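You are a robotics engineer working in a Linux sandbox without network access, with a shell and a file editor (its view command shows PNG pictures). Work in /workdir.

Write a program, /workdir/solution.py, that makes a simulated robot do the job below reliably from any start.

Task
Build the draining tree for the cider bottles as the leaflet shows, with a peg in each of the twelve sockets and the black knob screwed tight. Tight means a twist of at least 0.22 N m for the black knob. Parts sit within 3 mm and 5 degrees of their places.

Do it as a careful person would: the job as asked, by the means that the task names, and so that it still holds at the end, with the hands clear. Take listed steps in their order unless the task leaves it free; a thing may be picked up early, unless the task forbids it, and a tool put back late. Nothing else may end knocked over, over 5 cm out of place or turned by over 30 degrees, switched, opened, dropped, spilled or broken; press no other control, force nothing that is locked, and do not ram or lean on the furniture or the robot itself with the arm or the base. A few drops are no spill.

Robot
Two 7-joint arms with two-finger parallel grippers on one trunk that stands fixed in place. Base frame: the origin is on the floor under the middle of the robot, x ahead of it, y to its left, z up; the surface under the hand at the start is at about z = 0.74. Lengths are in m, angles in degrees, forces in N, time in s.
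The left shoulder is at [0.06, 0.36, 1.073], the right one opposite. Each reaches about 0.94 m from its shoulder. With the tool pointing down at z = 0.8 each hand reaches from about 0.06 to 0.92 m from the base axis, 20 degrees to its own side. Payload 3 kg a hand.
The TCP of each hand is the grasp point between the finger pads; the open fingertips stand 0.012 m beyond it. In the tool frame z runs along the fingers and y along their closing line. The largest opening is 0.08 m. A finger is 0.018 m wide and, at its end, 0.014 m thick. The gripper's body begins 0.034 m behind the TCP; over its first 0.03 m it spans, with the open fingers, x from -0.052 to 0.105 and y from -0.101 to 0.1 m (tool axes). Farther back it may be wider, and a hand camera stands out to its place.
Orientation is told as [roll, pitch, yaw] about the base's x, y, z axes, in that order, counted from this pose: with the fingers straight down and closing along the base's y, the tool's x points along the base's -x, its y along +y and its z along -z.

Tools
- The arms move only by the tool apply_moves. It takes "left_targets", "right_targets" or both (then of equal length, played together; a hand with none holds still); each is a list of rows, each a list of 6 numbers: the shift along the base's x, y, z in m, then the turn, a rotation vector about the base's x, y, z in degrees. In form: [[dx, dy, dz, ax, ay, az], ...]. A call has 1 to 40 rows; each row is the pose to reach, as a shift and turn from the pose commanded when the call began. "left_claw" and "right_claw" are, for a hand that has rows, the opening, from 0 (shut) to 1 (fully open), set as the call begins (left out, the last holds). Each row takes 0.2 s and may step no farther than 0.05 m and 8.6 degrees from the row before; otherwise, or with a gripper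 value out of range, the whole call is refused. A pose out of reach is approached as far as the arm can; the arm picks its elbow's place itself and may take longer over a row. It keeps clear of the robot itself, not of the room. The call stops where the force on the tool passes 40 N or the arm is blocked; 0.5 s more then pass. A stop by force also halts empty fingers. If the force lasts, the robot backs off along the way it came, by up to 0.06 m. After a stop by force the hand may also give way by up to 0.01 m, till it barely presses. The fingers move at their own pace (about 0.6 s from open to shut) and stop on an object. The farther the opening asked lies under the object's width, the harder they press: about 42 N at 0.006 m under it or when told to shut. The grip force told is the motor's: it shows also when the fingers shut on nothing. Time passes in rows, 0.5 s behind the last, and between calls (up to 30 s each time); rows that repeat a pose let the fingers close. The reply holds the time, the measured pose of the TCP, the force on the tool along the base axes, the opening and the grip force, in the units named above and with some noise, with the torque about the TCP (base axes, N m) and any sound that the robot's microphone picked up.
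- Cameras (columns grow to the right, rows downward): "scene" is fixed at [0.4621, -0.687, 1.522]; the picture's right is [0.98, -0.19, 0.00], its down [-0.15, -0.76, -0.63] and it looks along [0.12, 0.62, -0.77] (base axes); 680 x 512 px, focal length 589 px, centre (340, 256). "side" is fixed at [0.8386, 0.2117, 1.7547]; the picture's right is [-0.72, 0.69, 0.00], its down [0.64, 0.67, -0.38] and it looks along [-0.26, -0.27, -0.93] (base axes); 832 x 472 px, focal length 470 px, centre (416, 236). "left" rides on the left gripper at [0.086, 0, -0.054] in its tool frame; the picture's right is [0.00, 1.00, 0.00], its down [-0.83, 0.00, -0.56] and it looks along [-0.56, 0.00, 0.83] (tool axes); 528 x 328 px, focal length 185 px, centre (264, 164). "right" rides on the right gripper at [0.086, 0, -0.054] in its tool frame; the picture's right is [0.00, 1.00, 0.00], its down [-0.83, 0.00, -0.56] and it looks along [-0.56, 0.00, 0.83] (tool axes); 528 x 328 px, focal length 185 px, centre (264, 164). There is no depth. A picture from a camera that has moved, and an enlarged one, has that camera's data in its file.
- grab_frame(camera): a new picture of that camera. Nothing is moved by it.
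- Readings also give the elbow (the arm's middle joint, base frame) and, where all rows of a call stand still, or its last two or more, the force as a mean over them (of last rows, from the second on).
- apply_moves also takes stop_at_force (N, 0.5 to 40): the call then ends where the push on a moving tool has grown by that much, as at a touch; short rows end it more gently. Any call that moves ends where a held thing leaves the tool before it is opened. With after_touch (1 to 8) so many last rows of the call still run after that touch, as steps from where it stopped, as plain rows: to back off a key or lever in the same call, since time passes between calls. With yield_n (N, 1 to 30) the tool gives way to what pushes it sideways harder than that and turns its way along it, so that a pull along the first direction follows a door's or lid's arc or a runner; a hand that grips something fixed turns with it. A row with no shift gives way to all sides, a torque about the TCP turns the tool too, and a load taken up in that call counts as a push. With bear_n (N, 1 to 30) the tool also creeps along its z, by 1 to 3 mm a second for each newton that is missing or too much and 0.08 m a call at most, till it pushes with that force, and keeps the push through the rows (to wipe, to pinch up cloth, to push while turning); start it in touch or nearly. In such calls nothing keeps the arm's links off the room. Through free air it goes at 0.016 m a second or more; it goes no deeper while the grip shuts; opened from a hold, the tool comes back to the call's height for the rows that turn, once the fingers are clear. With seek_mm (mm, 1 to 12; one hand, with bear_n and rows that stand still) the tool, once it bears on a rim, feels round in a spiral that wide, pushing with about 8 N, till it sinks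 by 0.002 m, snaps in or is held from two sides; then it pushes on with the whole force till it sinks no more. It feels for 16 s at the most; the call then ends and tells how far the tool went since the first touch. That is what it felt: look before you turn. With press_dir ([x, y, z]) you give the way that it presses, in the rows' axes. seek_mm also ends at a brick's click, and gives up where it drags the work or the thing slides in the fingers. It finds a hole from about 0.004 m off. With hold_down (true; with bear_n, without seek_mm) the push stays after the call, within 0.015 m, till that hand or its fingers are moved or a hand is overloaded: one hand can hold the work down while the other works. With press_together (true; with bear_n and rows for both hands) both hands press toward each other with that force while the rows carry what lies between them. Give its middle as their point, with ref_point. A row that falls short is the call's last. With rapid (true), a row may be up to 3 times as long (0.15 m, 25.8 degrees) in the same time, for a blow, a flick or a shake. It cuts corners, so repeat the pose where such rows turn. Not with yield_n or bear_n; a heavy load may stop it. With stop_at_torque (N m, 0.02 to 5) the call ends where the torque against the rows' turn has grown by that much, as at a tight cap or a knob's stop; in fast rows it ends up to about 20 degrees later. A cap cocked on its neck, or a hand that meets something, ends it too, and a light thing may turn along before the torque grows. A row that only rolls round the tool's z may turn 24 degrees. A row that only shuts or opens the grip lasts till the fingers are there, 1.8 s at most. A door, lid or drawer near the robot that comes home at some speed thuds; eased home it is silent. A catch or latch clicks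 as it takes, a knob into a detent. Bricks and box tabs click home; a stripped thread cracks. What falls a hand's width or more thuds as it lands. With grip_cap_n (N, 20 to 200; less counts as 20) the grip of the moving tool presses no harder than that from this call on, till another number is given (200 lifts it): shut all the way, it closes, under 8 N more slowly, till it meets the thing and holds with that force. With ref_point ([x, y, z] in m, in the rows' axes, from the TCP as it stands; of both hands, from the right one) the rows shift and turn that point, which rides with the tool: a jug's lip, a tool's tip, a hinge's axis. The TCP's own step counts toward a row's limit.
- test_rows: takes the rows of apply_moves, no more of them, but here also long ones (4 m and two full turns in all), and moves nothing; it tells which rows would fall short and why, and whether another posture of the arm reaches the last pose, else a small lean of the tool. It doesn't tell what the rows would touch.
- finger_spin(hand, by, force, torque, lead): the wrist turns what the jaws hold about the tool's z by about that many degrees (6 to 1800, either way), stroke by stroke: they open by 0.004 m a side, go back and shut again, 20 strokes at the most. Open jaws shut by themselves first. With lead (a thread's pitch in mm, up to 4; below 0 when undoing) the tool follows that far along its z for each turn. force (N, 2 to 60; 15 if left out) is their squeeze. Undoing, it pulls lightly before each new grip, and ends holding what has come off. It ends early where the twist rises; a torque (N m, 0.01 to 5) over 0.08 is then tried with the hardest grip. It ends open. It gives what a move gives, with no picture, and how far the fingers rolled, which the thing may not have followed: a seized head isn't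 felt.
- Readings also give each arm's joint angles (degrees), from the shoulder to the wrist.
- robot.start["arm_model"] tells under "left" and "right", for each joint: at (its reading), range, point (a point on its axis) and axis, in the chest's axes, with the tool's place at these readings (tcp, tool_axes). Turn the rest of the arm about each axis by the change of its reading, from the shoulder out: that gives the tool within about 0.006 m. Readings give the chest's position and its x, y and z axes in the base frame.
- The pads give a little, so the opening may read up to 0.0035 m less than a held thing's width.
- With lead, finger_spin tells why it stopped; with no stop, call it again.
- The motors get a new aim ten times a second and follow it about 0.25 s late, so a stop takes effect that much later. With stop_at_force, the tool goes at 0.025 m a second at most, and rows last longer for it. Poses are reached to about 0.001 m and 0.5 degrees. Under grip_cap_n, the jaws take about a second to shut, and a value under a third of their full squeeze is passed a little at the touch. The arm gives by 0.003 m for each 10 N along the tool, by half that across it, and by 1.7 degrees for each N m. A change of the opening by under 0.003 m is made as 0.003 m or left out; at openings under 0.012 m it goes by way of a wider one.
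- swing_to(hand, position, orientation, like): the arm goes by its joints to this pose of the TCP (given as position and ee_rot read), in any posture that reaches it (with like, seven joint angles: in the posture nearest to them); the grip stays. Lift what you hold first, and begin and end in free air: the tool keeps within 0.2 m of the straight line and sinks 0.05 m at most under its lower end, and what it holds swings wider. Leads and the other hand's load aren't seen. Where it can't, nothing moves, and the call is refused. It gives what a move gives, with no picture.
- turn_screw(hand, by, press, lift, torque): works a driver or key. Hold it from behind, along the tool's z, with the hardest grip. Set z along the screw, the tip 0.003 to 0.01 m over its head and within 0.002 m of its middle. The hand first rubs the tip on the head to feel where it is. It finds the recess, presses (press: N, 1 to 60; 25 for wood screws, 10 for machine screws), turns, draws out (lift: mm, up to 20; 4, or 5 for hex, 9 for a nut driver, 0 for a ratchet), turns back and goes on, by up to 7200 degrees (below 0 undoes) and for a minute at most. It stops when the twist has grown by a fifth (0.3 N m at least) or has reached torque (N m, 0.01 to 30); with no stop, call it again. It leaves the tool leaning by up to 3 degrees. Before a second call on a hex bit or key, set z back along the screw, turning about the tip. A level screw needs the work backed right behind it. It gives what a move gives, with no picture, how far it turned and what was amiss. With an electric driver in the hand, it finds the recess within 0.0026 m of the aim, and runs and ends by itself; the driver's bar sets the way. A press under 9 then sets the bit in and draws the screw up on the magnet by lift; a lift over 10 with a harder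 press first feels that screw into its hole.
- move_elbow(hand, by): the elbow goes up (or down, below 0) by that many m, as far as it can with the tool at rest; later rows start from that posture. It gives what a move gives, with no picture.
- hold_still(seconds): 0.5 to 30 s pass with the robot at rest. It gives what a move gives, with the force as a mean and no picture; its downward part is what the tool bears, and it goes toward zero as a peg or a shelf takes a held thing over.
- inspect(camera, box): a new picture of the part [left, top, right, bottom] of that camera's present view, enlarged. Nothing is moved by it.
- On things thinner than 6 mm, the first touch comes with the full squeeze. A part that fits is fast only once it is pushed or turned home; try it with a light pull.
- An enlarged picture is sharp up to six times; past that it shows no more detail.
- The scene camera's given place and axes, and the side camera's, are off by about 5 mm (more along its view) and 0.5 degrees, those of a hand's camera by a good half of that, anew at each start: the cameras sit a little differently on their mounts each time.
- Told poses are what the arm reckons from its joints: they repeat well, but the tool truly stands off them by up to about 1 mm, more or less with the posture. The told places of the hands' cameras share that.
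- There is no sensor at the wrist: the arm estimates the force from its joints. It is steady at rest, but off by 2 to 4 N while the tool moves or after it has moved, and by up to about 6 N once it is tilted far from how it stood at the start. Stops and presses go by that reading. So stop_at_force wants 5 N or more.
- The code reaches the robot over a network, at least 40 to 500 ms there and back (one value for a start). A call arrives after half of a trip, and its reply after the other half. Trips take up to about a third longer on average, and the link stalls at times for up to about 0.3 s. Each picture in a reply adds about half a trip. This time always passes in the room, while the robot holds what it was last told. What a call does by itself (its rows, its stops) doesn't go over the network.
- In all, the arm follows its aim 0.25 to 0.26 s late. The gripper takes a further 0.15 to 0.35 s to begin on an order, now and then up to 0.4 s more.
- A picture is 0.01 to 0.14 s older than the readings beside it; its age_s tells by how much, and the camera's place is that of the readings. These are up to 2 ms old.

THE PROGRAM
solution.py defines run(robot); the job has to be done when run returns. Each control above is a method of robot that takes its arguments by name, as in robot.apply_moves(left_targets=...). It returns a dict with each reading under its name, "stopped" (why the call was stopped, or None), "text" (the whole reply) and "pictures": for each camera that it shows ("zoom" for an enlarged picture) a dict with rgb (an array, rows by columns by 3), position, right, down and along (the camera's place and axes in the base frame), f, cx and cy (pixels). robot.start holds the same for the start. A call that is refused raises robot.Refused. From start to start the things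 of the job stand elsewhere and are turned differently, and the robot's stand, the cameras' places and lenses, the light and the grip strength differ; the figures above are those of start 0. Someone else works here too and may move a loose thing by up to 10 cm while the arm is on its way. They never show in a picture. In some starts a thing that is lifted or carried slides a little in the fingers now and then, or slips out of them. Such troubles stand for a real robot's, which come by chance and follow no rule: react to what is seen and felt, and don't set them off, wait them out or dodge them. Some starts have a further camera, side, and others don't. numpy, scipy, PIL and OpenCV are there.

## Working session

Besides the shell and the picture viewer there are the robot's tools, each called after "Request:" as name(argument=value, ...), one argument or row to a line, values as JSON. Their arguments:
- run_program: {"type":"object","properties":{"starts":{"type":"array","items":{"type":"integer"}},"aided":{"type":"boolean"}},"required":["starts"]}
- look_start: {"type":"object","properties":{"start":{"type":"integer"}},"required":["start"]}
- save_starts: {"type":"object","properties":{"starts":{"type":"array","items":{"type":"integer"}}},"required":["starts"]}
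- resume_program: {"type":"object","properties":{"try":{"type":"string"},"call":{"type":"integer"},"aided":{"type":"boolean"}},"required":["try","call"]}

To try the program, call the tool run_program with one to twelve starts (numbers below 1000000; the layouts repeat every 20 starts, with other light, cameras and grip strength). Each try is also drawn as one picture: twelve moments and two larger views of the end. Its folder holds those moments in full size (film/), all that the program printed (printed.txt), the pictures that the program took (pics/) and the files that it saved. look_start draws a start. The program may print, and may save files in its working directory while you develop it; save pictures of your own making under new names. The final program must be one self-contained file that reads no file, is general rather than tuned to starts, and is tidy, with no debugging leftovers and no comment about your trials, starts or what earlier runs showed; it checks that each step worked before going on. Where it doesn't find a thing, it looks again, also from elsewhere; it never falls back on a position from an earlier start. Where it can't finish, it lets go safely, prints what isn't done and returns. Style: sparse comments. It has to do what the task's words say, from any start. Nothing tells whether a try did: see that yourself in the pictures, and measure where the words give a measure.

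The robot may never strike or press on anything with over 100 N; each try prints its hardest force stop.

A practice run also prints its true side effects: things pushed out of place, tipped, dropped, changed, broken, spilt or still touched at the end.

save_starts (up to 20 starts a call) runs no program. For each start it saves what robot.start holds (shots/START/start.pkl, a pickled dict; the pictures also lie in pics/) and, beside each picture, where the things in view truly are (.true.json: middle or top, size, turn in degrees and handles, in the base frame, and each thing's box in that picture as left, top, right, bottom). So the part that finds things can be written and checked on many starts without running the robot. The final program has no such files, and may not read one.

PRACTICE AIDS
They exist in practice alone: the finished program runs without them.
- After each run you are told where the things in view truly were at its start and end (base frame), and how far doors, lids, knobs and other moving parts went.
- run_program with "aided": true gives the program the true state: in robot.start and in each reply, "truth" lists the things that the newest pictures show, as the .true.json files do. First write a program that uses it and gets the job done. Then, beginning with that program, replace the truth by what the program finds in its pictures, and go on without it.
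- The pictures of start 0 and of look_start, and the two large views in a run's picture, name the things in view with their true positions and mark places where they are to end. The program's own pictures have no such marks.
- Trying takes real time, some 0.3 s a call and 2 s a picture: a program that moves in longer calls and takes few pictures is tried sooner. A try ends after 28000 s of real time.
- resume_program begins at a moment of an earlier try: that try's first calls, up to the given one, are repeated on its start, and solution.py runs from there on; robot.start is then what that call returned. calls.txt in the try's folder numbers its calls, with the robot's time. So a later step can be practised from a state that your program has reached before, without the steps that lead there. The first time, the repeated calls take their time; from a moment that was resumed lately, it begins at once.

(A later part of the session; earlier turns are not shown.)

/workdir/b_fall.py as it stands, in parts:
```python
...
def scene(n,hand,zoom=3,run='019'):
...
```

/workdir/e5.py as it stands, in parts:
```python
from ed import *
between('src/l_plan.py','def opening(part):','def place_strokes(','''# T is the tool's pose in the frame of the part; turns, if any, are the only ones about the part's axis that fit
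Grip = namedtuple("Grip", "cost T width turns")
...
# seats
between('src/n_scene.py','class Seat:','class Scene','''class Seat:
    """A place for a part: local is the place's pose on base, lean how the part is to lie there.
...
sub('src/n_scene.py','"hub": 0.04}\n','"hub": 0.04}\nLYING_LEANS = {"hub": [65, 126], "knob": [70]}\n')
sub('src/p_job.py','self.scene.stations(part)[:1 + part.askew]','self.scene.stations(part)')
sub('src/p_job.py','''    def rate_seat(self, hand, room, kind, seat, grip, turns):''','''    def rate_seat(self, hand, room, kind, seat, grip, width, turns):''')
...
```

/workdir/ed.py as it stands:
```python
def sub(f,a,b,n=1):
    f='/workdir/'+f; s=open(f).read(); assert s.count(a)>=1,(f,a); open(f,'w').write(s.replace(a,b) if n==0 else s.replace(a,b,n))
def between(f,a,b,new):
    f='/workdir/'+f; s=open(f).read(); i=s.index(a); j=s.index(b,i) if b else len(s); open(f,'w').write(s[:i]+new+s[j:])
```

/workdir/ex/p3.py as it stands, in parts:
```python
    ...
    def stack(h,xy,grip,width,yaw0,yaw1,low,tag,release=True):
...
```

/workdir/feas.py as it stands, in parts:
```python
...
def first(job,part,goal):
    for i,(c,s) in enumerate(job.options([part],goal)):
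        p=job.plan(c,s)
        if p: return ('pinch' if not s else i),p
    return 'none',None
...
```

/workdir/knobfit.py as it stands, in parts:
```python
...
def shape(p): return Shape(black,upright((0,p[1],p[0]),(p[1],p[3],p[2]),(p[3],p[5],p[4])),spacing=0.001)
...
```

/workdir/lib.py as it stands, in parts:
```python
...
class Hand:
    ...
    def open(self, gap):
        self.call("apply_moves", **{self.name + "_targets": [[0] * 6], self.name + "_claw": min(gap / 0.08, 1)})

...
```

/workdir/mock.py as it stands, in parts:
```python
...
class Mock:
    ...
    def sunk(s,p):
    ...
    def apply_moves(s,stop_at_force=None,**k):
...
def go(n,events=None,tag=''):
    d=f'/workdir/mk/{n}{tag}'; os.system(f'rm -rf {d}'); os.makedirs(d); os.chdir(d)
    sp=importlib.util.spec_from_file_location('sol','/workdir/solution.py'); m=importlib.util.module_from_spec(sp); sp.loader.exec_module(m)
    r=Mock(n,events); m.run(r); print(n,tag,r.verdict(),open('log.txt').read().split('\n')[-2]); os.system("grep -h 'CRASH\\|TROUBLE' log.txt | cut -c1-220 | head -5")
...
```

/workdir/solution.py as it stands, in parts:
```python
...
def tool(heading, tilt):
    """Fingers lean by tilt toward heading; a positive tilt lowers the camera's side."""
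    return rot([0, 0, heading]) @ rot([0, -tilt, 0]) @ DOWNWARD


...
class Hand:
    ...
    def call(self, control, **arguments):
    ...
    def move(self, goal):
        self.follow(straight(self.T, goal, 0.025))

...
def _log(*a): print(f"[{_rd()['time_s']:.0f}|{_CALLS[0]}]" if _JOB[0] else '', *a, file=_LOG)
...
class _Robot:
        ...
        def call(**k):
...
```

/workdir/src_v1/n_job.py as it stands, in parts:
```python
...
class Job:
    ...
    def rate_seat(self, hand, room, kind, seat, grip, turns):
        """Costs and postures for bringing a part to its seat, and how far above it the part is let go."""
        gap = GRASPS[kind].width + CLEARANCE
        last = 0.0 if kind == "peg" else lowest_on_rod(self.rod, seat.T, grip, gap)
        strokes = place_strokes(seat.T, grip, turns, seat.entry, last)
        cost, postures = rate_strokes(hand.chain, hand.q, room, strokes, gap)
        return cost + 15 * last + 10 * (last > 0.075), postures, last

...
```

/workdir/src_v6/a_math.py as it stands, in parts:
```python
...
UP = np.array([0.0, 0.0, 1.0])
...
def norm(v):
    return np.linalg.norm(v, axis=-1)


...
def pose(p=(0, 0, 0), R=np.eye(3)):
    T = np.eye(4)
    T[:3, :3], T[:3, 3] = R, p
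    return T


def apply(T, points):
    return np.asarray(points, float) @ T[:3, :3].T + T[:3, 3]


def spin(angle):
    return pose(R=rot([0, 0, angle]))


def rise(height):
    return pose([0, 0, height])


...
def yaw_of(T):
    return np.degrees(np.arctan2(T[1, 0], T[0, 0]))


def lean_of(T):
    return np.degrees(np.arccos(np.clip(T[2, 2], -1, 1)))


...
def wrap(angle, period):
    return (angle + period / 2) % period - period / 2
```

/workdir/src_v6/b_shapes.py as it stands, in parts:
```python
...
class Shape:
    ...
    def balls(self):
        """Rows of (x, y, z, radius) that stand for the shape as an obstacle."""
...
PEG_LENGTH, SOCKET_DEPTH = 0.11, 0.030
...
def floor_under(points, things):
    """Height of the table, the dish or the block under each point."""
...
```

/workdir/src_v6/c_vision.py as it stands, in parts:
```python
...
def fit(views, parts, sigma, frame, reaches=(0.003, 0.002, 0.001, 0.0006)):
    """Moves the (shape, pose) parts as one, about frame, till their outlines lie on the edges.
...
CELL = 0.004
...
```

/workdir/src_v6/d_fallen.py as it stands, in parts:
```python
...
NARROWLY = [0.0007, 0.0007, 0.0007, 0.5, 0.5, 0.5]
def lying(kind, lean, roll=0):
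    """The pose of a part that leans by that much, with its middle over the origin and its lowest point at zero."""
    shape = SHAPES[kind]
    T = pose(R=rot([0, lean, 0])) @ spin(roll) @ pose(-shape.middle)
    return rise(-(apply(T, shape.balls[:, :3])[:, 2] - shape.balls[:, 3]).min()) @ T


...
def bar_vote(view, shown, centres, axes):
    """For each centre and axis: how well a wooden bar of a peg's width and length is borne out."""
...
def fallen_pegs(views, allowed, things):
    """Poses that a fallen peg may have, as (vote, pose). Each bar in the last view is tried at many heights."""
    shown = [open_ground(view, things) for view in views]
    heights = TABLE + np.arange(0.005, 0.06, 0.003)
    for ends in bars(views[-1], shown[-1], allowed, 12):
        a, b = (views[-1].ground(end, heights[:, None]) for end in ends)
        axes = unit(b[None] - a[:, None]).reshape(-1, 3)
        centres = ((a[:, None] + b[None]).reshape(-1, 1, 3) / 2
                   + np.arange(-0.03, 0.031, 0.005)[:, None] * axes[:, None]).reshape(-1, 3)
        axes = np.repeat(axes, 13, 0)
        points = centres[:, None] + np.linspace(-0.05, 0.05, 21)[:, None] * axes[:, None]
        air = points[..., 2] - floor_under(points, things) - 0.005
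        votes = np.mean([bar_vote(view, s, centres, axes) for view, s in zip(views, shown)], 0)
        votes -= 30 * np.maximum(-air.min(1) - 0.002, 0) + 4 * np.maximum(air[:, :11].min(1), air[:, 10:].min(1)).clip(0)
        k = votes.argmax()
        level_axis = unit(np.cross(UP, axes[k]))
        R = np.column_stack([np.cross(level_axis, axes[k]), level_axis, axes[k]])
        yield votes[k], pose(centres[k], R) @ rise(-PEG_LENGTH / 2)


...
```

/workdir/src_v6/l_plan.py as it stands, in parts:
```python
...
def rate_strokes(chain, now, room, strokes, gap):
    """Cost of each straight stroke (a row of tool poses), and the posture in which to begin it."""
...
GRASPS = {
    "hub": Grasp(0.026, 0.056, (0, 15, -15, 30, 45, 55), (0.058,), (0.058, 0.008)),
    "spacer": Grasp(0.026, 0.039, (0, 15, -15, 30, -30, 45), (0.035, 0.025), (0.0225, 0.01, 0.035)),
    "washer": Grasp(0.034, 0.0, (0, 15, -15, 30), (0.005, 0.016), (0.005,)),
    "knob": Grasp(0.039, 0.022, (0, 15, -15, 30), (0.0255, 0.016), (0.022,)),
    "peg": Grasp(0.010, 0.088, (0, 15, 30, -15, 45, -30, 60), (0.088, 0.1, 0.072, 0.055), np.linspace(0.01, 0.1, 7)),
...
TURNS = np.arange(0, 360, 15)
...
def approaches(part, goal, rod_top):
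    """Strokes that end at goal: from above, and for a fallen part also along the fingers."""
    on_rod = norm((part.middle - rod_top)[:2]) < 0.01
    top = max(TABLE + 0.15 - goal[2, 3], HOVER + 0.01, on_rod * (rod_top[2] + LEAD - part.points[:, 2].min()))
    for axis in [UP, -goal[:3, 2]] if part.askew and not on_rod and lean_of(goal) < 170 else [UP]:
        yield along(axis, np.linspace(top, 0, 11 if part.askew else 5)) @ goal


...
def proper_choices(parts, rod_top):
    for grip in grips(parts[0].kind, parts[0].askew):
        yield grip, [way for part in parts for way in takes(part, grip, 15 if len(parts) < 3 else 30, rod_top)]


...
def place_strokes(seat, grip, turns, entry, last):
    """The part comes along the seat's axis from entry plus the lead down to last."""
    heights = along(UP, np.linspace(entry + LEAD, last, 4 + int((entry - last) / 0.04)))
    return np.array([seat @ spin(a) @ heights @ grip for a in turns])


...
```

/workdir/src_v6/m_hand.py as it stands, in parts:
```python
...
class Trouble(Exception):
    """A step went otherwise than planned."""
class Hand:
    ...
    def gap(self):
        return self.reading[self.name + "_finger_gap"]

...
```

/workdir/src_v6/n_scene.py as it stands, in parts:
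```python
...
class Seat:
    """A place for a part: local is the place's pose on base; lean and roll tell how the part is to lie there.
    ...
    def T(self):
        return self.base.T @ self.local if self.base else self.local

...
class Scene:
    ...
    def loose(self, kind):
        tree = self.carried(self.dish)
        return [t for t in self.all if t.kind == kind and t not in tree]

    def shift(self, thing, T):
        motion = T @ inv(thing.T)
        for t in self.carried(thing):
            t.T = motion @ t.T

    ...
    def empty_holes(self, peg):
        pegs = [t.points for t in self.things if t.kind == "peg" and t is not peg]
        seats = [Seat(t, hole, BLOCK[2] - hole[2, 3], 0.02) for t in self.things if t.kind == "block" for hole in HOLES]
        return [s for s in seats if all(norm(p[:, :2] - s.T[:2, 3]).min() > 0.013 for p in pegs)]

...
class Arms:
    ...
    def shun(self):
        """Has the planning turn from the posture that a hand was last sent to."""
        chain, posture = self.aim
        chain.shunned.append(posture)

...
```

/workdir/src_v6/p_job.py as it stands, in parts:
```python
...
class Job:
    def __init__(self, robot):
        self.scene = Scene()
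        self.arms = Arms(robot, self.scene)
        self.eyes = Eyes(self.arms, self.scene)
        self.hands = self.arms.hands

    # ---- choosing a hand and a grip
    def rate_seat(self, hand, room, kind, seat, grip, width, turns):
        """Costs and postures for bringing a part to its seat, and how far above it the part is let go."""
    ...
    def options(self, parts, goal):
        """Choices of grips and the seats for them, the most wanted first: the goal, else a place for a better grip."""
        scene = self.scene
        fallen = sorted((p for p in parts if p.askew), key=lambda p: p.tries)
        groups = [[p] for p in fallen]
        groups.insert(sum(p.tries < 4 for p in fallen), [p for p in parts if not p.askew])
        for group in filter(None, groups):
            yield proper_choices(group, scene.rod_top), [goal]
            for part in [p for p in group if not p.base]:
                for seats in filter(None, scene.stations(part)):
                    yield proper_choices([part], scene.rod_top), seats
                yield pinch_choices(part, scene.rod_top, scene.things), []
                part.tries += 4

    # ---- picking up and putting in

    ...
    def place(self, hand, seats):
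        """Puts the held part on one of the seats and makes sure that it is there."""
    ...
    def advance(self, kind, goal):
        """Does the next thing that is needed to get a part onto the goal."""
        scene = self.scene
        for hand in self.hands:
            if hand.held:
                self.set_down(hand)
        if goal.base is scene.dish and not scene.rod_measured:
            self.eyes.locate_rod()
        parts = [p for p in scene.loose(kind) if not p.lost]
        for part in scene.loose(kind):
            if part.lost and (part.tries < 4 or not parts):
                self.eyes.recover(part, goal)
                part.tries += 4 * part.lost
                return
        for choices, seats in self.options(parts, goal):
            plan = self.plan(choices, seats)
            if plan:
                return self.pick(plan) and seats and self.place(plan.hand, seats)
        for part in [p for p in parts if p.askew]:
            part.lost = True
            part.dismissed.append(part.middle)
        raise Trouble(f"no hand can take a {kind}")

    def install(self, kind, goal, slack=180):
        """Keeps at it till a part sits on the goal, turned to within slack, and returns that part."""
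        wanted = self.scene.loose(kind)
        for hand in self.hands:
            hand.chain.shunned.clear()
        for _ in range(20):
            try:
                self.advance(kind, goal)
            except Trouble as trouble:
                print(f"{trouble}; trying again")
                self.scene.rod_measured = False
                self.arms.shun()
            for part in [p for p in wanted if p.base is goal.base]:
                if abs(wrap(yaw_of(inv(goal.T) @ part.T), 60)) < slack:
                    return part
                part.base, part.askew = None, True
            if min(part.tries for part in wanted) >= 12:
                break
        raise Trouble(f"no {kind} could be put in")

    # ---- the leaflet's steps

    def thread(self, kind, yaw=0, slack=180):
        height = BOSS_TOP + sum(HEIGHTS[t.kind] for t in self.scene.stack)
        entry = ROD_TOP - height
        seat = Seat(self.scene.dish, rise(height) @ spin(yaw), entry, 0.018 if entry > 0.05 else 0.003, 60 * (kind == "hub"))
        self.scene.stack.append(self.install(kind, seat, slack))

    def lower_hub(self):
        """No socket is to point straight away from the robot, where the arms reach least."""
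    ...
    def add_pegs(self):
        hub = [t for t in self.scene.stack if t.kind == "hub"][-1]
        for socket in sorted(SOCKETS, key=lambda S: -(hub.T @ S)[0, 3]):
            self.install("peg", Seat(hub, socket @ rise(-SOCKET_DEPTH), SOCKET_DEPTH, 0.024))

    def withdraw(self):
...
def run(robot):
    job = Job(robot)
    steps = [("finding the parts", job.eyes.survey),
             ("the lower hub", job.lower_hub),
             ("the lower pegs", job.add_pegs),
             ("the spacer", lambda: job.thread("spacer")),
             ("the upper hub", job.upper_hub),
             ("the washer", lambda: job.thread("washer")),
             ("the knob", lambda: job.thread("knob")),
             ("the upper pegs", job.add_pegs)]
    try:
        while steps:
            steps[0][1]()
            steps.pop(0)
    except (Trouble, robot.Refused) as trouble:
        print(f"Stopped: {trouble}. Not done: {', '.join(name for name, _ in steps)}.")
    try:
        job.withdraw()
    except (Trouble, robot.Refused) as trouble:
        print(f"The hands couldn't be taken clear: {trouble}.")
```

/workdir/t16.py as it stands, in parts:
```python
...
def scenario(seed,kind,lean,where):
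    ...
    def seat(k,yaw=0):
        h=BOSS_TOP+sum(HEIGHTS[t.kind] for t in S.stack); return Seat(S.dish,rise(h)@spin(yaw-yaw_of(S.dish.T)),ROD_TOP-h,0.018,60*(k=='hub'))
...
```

View /workdir/v/end35.png

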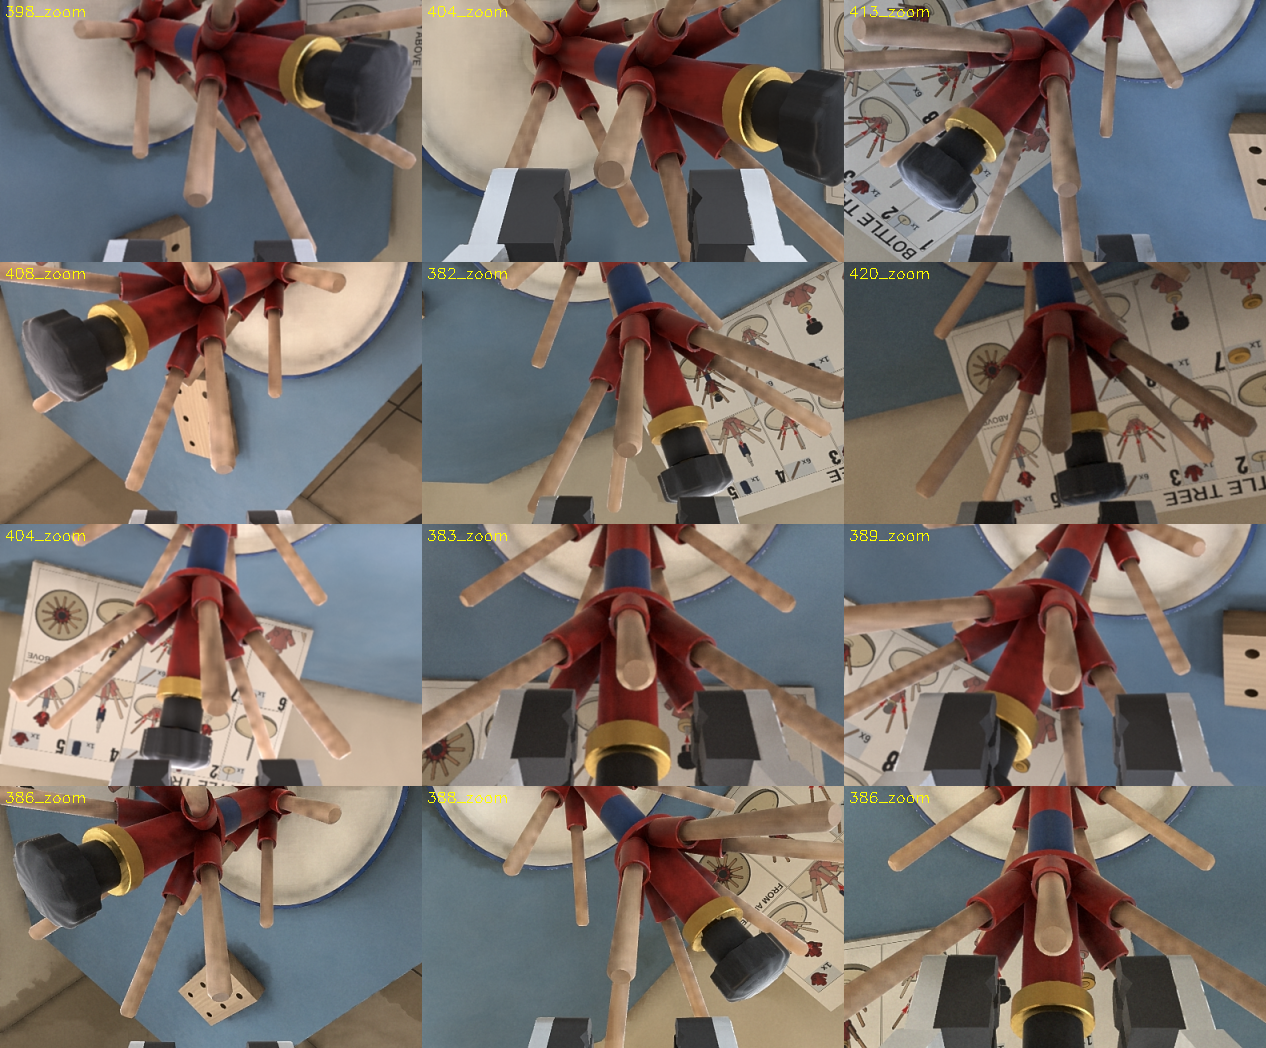

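```bash
cd /workdir && python3 - <<'E'
from ed import *
sub('src/l_plan.py','''    """Strokes that end at goal: from above, and for a fallen part also along the fingers."""
''','''    """Strokes that end at goal: from above or along the part's hole, and for a fallen part also along the fingers."""
''')
sub('src/l_plan.py','''    for axis in [UP, -goal[:3, 2]] if part.askew and not on_rod and lean_of(goal) < 170 else [UP]:
''','''    axes = [part.T[:3, 2] if part.base else UP]
    for axis in axes + [-goal[:3, 2]] if part.askew and not on_rod and lean_of(goal) < 170 else axes:
''')
sub('src/n_scene.py','''    def shift(self, thing, T):''','''    def occupant(self, seat):
        carried = [t for t in self.all if t.base is seat.base and t.kind in GRASPS]
        return next((t for t in carried if norm((t.T - seat.T)[:3, 3]) < 0.004), None)

    def pegs_over(self, part):
        """The tree's pegs that may keep a hand from the part, the nearest first."""
        tree = [t for t in self.carried(self.dish) if t.kind == "peg"]
        distances = {t: norm((apply(t.T, PEG_LENGTH * UP) - part.middle)[:2]) for t in tree}
        return sorted((t for t in tree if distances[t] < 0.12), key=distances.get)

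    def shift(self, thing, T):''')
sub('src/p_job.py','''        self.hands = self.arms.hands
''','''        self.hands, self.sockets = self.arms.hands, []
''')
sub('src/p_job.py','''        """Choices of grips and the seats for them, the most wanted first: the goal, else a place for a better grip."""
''','''        """Choices of grips and the seats for them, the most wanted first.

        A part goes to the goal, else to a place for a better grip; else a peg in its way goes back to a block.
        """
''')
sub('src/p_job.py','''                part.tries += 4

''','''                for peg in scene.pegs_over(part) if part.tries < 4 else []:
                    yield proper_choices([peg], scene.rod_top), scene.empty_holes(peg)
                part.tries += 4

''')
between('src/p_job.py','''        wanted = self.scene.loose(kind)
''','''    # ---- the leaflet's steps''','''        for hand in self.hands:
            hand.chain.shunned.clear()
        for _ in range(30):
            try:
                self.advance(kind, goal)
            except Trouble as trouble:
                print(f"{trouble}; trying again")
                self.scene.rod_measured = False
                self.arms.shun()
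            if part := self.scene.occupant(goal):
                if abs(wrap(yaw_of(inv(goal.T) @ part.T), 60)) < slack:
                    return part
                part.base, part.askew = None, True
            if all(part.tries >= 12 for part in self.scene.loose(kind)):
                break
        raise Trouble(f"no {kind} could be put in")

    def fill_sockets(self):
        """Fills all that are due, also those that were emptied to get at a fallen part."""
        while empty := [seat for seat in self.sockets if not self.scene.occupant(seat)]:
            self.install("peg", empty[0])

''')
sub('src/p_job.py','''        self.scene.stack.append(self.install(kind, seat, slack))
''','''        self.scene.stack.append(self.install(kind, seat, slack))
        self.fill_sockets()
''')
sub('src/p_job.py','''            self.install("peg", Seat(hub, socket @ rise(-SOCKET_DEPTH), SOCKET_DEPTH, 0.024))
''','''            self.sockets.append(Seat(hub, socket @ rise(-SOCKET_DEPTH), SOCKET_DEPTH, 0.024))
        self.fill_sockets()
''')
E
./mk.sh; cat > t29.py <<'E'
from t16 import *
def solve(job,part,goal):
    S=job.scene; out=[]
    for n in range(12):
        part.tries=1
        i,p=first(job,part,goal)
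        if not p: return 'none',n
        if p.way.part is part: return ('pinch' if i=='pinch' else 'grip')+'!'*int(p.cost>12),n
        peg=p.way.part; s=S.empty_holes(peg)[0]; peg.T,peg.base=s.T,s.base
for spec in sys.argv[2:]:
    kind,lean,where=spec.split(':'); C=[]; t=time.time()
    for seed in range(int(sys.argv[1])):
        job,part,goal=scenario(seed,kind,float(lean),where)
        if not job: continue
        d=part.middle-job.scene.dish.T[:3,3]
        r,n=solve(job,part,goal); C.append(f"{seed}:{r}{n}"+(f"(r{norm(d[:2])*1000:.0f},a{np.degrees(np.arctan2(d[1],d[0])):.0f},x{job.scene.dish.T[0,3]:.2f})" if r=='none' else ''))
    print(spec,' '.join(C),f'{time.time()-t:.0f}s',flush=True)
E
export OMP_NUM_THREADS=1 OPENBLAS_NUM_THREADS=1; (python3 t29.py 14 washer:0:dish knob:70:dish > m0.out 2>&1 & python3 t29.py 14 spacer:90:dish > m1.out 2>&1; wait; cat m0.out m1.out)
```

```text
Still running in the background as job /tmp/bash_jobs.1000/d24a1b84379b (pid 11291).
```

```bash
cd /workdir && cat m0.out m1.out
```

```text
washer:0:dish 0:grip1 1:none4(r45,a-61,x0.59) 2:grip1 3:grip1 4:none5(r43,a-71,x0.54) 5:none4(r51,a103,x0.40) 6:pinch1 7:none3(r67,a81,x0.47) 8:none5(r39,a-75,x0.54) 9:grip1 10:grip0 11:none4(r56,a10,x0.50) 12:grip0 13:grip1 438s
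knob:70:dish 0:pinch1 1:none4(r53,a10,x0.59) 2:grip1 3:grip1 4:grip1 5:none4(r51,a103,x0.40) 6:pinch2 7:none3(r67,a81,x0.47) 8:pinch1 9:grip1 10:pinch0 11:pinch2 12:pinch0 13:pinch1 255s
spacer:90:dish 0:pinch1 1:pinch2 2:grip1 3:grip1 4:pinch0 5:pinch1 6:pinch0 7:grip3 8:pinch1 9:grip1 10:pinch0 11:grip1 12:pinch0 13:pinch1 340s
```

```bash
cd /workdir && cat > t30.py <<'E'
from mock import *
def dropper(kind,lean,nth,seed):
    st=dict(done=False); rng=np.random.default_rng(seed)
    def ev(s,h,what):
        p=s.held[h]
        if st['done'] or not p or p.kind!=kind or what!='swing': return
        if sum(t.kind==kind and t.base is not None and (t.base is s.dish or t.base.kind=='hub') for t in s.th)<nth: return
        st['done']=True; s.held[h]=None; s.gap[h]=0.001
        others=[t for t in s.th if t is not p]; tree=cKDTree(np.vstack([t.points for t in others])); c=s.dish.T[:3,3]
        for _ in range(20000):
            r=rng.uniform(0.03,0.075); a=rng.uniform(0,6.3); p.T=pose(c+[r*np.cos(a),r*np.sin(a),0.0078])@spin(rng.uniform(0,360))@lying(kind,lean,30); P=p.points
            if (P[:,2]-p.shape.balls[:,3]-floor_under(P,others)).min()>-0.0005 and (tree.query(P)[0]-p.shape.balls[:,3]).min()>0.003 and norm((P-c)[P[:,2]<0.772,:2]).min()>0.025: break
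        print(f'  mock: {kind} in dish r{r*1000:.0f} a{np.degrees(a):.0f}')
    return ev
for spec in sys.argv[1:]:
    n,kind,lean,nth=spec.split(':'); go(int(n),dropper(kind,float(lean),int(nth),int(n)),'_'+kind); sys.stdout.flush()
    os.system("grep -h 'plan [A-Za-z]* [a-z]* to\\|recover' log.txt | grep 'ASKEW\\|block\\|recover' | cut -c1-130; grep -h 'plan peg to block' log.txt | cut -c1-130")
E
export OMP_NUM_THREADS=1 OPENBLAS_NUM_THREADS=1; (python3 t30.py 0:spacer:90:0 2:peg:90:8 > m0.out 2>&1 & python3 t30.py 1:knob:70:0 3:peg:90:4 > m1.out 2>&1; wait; cat m0.out m1.out)
```

```text
[190|168] bring: TROUBLE the spacer has slipped out of the fingers
[254|218] bring: TROUBLE the spacer can't be brought to its place in this grip
  mock: spacer in dish r59 a97
the spacer has slipped out of the fingers; trying again
0 _spacer hub spacer hub washer knob pegs [6, 6] stagger -0.0 t=716 [716|453] real 155 cpu 153
[218|189] recover spacer found L90 at[594.2  38.2 760.8] cpu 8.7
[238|207] plan ASKEW spacer to - left cost 8.15 tilt 71 lean 35 h 22 w 48 at[572.5  32.4 760.8] q[ 13.  30.   5. 110.  44.  52.  5
[275|239] recover spacer found L90 at[462.  292.8 753. ] cpu 5.2
[275|239] plan ASKEW spacer to dish right cost 5.44 tilt 60 lean 30 h 35 w 26 at[480.4 305.7 753. ] q[  57.   40.    1.   96.  -38
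[218|189] plan peg to block right cost 1.52 tilt 0 lean 35 h 88 w 10 at[601.9  -1.1 779.6] q[ 46.  58.   0.  54. -24.  94. -10.] c
[521|289] bring: TROUBLE the peg has slipped out of the fingers
[616|380] bring: TROUBLE the peg isn't seen clearly in the fingers
  mock: peg in dish r38 a20
the peg has slipped out of the fingers; trying again
2 _peg hub spacer hub washer knob pegs [6, 6] stagger -0.0 t=770 [770|508] real 303 cpu 453
[550|328] recover peg found L90 at[722.1   5.2 752.7] cpu 16.3
[598|368] plan ASKEW peg to - left cost 12.32 tilt 57 lean 45 h 100 w 21 at[730.5 -49.2 752.8] q[ 4. 64.  9. 54. 33. 82. 58.] cpu 
[639|399] recover peg found L90 at[528.2 273.  744.9] cpu 6.1
[639|399] plan ASKEW peg to hub left cost 4.32 tilt 90 lean 0 h 88 w 10 at[582.9 267.  745. ] q[ 11.   1.  -0. 148.   0.  30.   5.
[550|328] plan peg to block right cost 2.34 tilt 45 lean 21 h 88 w 10 at[705.5  -8.1 890.6] q[23. 46.  0. 64. 20. 58. -9.] cpu 3.2
[572|347] plan peg to block left cost 1.85 tilt 0 lean 35 h 88 w 10 at[695.7   8.7 890.6] q[15. 45. -1. 64. 34. 84. 36.] cpu 1.8
[253|222] bring: TROUBLE the knob has slipped out of the fingers
[351|312] advance: TROUBLE no hand can take a knob
[366|327] advance: TROUBLE no hand can take a knob
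[416|392] install: TROUBLE no knob could be put in
  mock: knob in dish r53 a343
the knob has slipped out of the fingers; trying again
no hand can take a knob; trying again
no hand can take a knob; trying again
Stopped: no knob could be put in. Not done: the knob, the upper pegs.
1 _knob hub spacer hub washer pegs [2, 0] stagger 0.1 t=418 [418|393] real 170 cpu 166
[267|238] recover knob found L70 at[552.3  36.6 765.2] cpu 7.9
[366|327] recover knob found L70 at[552.3  36.5 765.4] cpu 10.1
[416|392] recover knob LOST L70 at[552.3  36.5 765.4] cpu 23.9
[267|238] plan peg to block right cost 1.27 tilt 0 lean 35 h 88 w 10 at[518.5  42.9 779.6] q[  21.   40.    7.   88.   25.   75. -
[287|256] plan peg to block left cost 1.78 tilt 0 lean 35 h 88 w 10 at[518.   61.5 779.6] q[19. 33. -1. 99. 27. 75.  5.] cpu 0.6
[309|275] plan peg to block left cost 1.33 tilt 0 lean 35 h 88 w 10 at[501.9  32.9 779.6] q[ 48.  37.   2.  91. -23.  81.  -1.] cp
[329|293] plan peg to block left cost 1.62 tilt 0 lean 35 h 88 w 10 at[501.7  70.8 779.6] q[ 17.   7.   2. 141.  64.  37.  85.] cp
[147|133] bring: TROUBLE the peg has slipped out of the fingers
  mock: peg in dish r49 a212
the peg has slipped out of the fingers; trying again
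3 _peg hub spacer hub washer knob pegs [6, 6] stagger -0.0 t=629 [629|377] real 99 cpu 265
[173|153] recover peg found L90 at[520.3 105.9 752.7] cpu 9.7
[173|153] plan ASKEW peg to hub right cost 6.31 tilt 45 lean 45 h 88 w 10 at[515.7  51.1 752.8] q[ 25.  22.   9. 129.  91.  31.  4
```

```bash
cd /workdir && python3 - <<'E'
from ed import *
sub('src/p_job.py','''        self.scene.stack.append(self.install(kind, seat, slack))
        self.fill_sockets()
''','''        try:
            self.scene.stack.append(self.install(kind, seat, slack))
        finally:
            self.fill_sockets()
''')
sub('src/p_job.py','''        print(f"Stopped: {trouble}. Not done: {', '.join(name for name, _ in steps)}.")
''','''        pegs = sum(bool(job.scene.occupant(seat)) for seat in job.sockets)
        print(f"Stopped: {trouble}. Not done: {', '.join(name for name, _ in steps)}. {pegs} of the 12 pegs are in.")
''')
E
./mk.sh; awk 'length>120 {print FILENAME":"FNR": "length": "$0}' src/[a-y]_*.py; python3 -m pyflakes lib.py 2>&1 | head; python3 - <<'E'
import re,ast
s=open('/workdir/lib.py').read(); t=ast.parse(s)
names=[n.name for n in ast.walk(t) if isinstance(n,(ast.FunctionDef,ast.ClassDef))]+[x.id for n in t.body if isinstance(n,ast.Assign) for y in n.targets for x in ast.walk(y) if isinstance(x,ast.Name)]
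print([n for n in names if len(re.findall(r'\b'+n+r'\b',s))<2])
E
```

```text
src/c_vision.py:183: 121: FLOOR = np.stack(np.meshgrid(np.arange(0.15, 1.2, CELL), np.arange(-0.8, 0.85, CELL), [0.0], indexing="ij"), -1)[:, :, 0]
src/d_fallen.py:56: 121:         votes[np.ix_(np.abs(axes @ axes[i]) > 0.9, (norm(offset) < 0.06) & (norm(np.cross(offset, axes[i])) < 0.01))] = 0
src/d_fallen.py:72: 121:         votes -= 30 * np.maximum(-air.min(1) - 0.002, 0) + 4 * np.maximum(air[:, :11].min(1), air[:, 10:].min(1)).clip(0)
src/d_fallen.py:103: 123:         shares = [fit([view], [(shape, T)], NARROWLY, pose(apply(T, shape.middle)), (0.0015, 0.0006))[1] for view in views]
src/l_plan.py:223: 123:         goals = [pose([*c[:2], z], tool(heading, tilt)) for c, z in zip(centres, heights) for heading in range(0, 360, 10)]
src/p_job.py:8: 123: # Steps along the tool's x and y in which a part feels for its way. A peg takes few: pushed on a rim, it turns in the grip.
src/p_job.py:30: 122:         cost, postures = rate_strokes(hand.chain, hand.q, room, place_strokes(seat.T, grip, turns, seat.entry, last), gap)
src/p_job.py:61: 121:                     place = np.min([self.rate_seat(hand, room, kind, s, grip.T, grip.width, TURNS)[0] for s in seats], 0)
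src/p_job.py:248: 125:         seat = Seat(self.scene.dish, rise(height) @ spin(yaw), entry, 0.018 if entry > 0.05 else 0.003, 60 * (kind == "hub"))
python3.13: No module named pyflakes
['run']
```

```bash
cd /workdir && python3 - <<'E'
from ed import *
sub('src/c_vision.py','''FLOOR = np.stack(np.meshgrid(np.arange(0.15, 1.2, CELL), np.arange(-0.8, 0.85, CELL), [0.0], indexing="ij"), -1)[:, :, 0]
''','''FLOOR = np.dstack(np.broadcast_arrays(np.arange(0.15, 1.2, CELL)[:, None], np.arange(-0.8, 0.85, CELL), 0.0))
''')
sub('src/d_fallen.py','''        votes[np.ix_(np.abs(axes @ axes[i]) > 0.9, (norm(offset) < 0.06) & (norm(np.cross(offset, axes[i])) < 0.01))] = 0
''','''        on_bar = (norm(offset) < 0.06) & (norm(np.cross(offset, axes[i])) < 0.01)
        votes[np.ix_(np.abs(axes @ axes[i]) > 0.9, on_bar)] = 0
''')
sub('src/d_fallen.py','''        votes = np.mean([bar_vote(view, s, centres, axes) for view, s in zip(views, shown)], 0)
        votes -= 30 * np.maximum(-air.min(1) - 0.002, 0) + 4 * np.maximum(air[:, :11].min(1), air[:, 10:].min(1)).clip(0)
''','''        sunk, floating = -air.min(1) - 0.002, np.maximum(air[:, :11].min(1), air[:, 10:].min(1))
        votes = np.mean([bar_vote(view, s, centres, axes) for view, s in zip(views, shown)], 0)
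        votes -= 30 * sunk.clip(0) + 4 * floating.clip(0)
''')
sub('src/d_fallen.py','''        shares = [fit([view], [(shape, T)], NARROWLY, pose(apply(T, shape.middle)), (0.0015, 0.0006))[1] for view in views]
''','''        middle = pose(apply(T, shape.middle))
        shares = [fit([view], [(shape, T)], NARROWLY, middle, (0.0015, 0.0006))[1] for view in views]
''')
sub('src/l_plan.py','''        goals = [pose([*c[:2], z], tool(heading, tilt)) for c, z in zip(centres, heights) for heading in range(0, 360, 10)]
''','''        goals = [pose([*c[:2], z], tool(a, tilt)) for c, z in zip(centres, heights) for a in range(0, 360, 10)]
''')
sub('src/p_job.py','''# Steps along the tool's x and y in which a part feels for its way. A peg takes few: pushed on a rim, it turns in the grip.
''','''# Steps along the tool's x and y in which a part feels for its way. A peg takes few, as a rim turns it in the grip.
''')
sub('src/p_job.py','''        cost, postures = rate_strokes(hand.chain, hand.q, room, place_strokes(seat.T, grip, turns, seat.entry, last), gap)
''','''        strokes = place_strokes(seat.T, grip, turns, seat.entry, last)
        cost, postures = rate_strokes(hand.chain, hand.q, room, strokes, gap)
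''')
sub('src/p_job.py','''                    place = np.min([self.rate_seat(hand, room, kind, s, grip.T, grip.width, TURNS)[0] for s in seats], 0)
                    cost += [place[np.abs(wrap(TURNS - way.turn, period)) < 7.6].min() for way in ways]
''','''                    place = np.array([self.rate_seat(hand, room, kind, s, grip.T, grip.width, TURNS)[0] for s in seats])
                    cost += [place[:, np.abs(wrap(TURNS - way.turn, period)) < 7.6].min() for way in ways]
''')
sub('src/p_job.py','''        seat = Seat(self.scene.dish, rise(height) @ spin(yaw), entry, 0.018 if entry > 0.05 else 0.003, 60 * (kind == "hub"))
''','''        play = 0.018 if entry > 0.05 else 0.003
        seat = Seat(self.scene.dish, rise(height) @ spin(yaw), entry, play, 60 * (kind == "hub"))
''')
E
cat >> src/z_drop.txt <<'E'
_AT = dict(kind=None, nth=0, done=False)
_bring = Job.bring
def _dbring(self, hand, seats):
    r = _bring(self, hand, seats); part, S = hand.held, self.scene
    if _AT['kind'] is None:
        rng = np.random.default_rng(int(abs(hand.robot.start['left_position'][0] * 1e4) + hand.lens['rgb'].sum()) + _SEED)
        _AT['kind'], _AT['nth'] = _OVER[rng.integers(len(_OVER))]; _AT['rng'] = rng
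    if not _AT['done'] and part.kind == _AT['kind'] and seats[0].base and sum(t.kind == part.kind for t in S.carried(S.dish)) >= _AT['nth']:
        _AT['done'] = True; a = _AT['rng'].uniform(0, 6.3)
        if part.kind != 'peg': hand.move(pose([0.04 * np.cos(a), 0.04 * np.sin(a), 0]) @ hand.T)
        else: hand.move(pose(np.cross(UP, r[0].T[:3, 2]) * 0.035 * np.sign(a - 3)) @ hand.T)
        hand.robot.apply_moves(**{hand.name + '_targets': [[0] * 6] * 4, hand.name + '_claw': min(hand.gap + 0.03, 0.08) / 0.08})
        _log(f"DROP {part.kind} over the dish at {hand.T[:3, 3] * 1000}")
        hand.call('apply_moves', **{hand.name + '_targets': [[0] * 6], hand.name + '_claw': 0.001})
    return r
Job.bring = _dbring
_OVER = [('', 0)]
E
./mk.sh drop 1 0 "{}" && echo "_OVER = [('spacer',0),('washer',0),('knob',0),('peg',3),('peg',5),('peg',7),('peg',10),('hub',1)]" >> solution.py && awk 'length>120 {print FILENAME":"FNR": "length": "$0}' src/[a-y]_*.py; export OMP_NUM_THREADS=1 OPENBLAS_NUM_THREADS=1; (python3 mock.py 6 > m0.out 2>&1 & python3 mock.py 7 > m1.out 2>&1; wait; cat m0.out m1.out)
```

```text
[484|265] advance: TROUBLE the peg has slipped out of the fingers
  mock: peg lies L90 at [465. 206. 745.]
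the peg has slipped out of the fingers; trying again
6  hub spacer hub washer knob pegs [6, 6] stagger -0.2 t=614 [614|373] real 104 cpu 101
[580|347] advance: TROUBLE the peg has slipped out of the fingers
  mock: peg lies L90 at [ 430. -174.  745.]
the peg has slipped out of the fingers; trying again
7  hub spacer hub washer knob pegs [6, 6] stagger -0.1 t=663 [663|412] real 101 cpu 99
```

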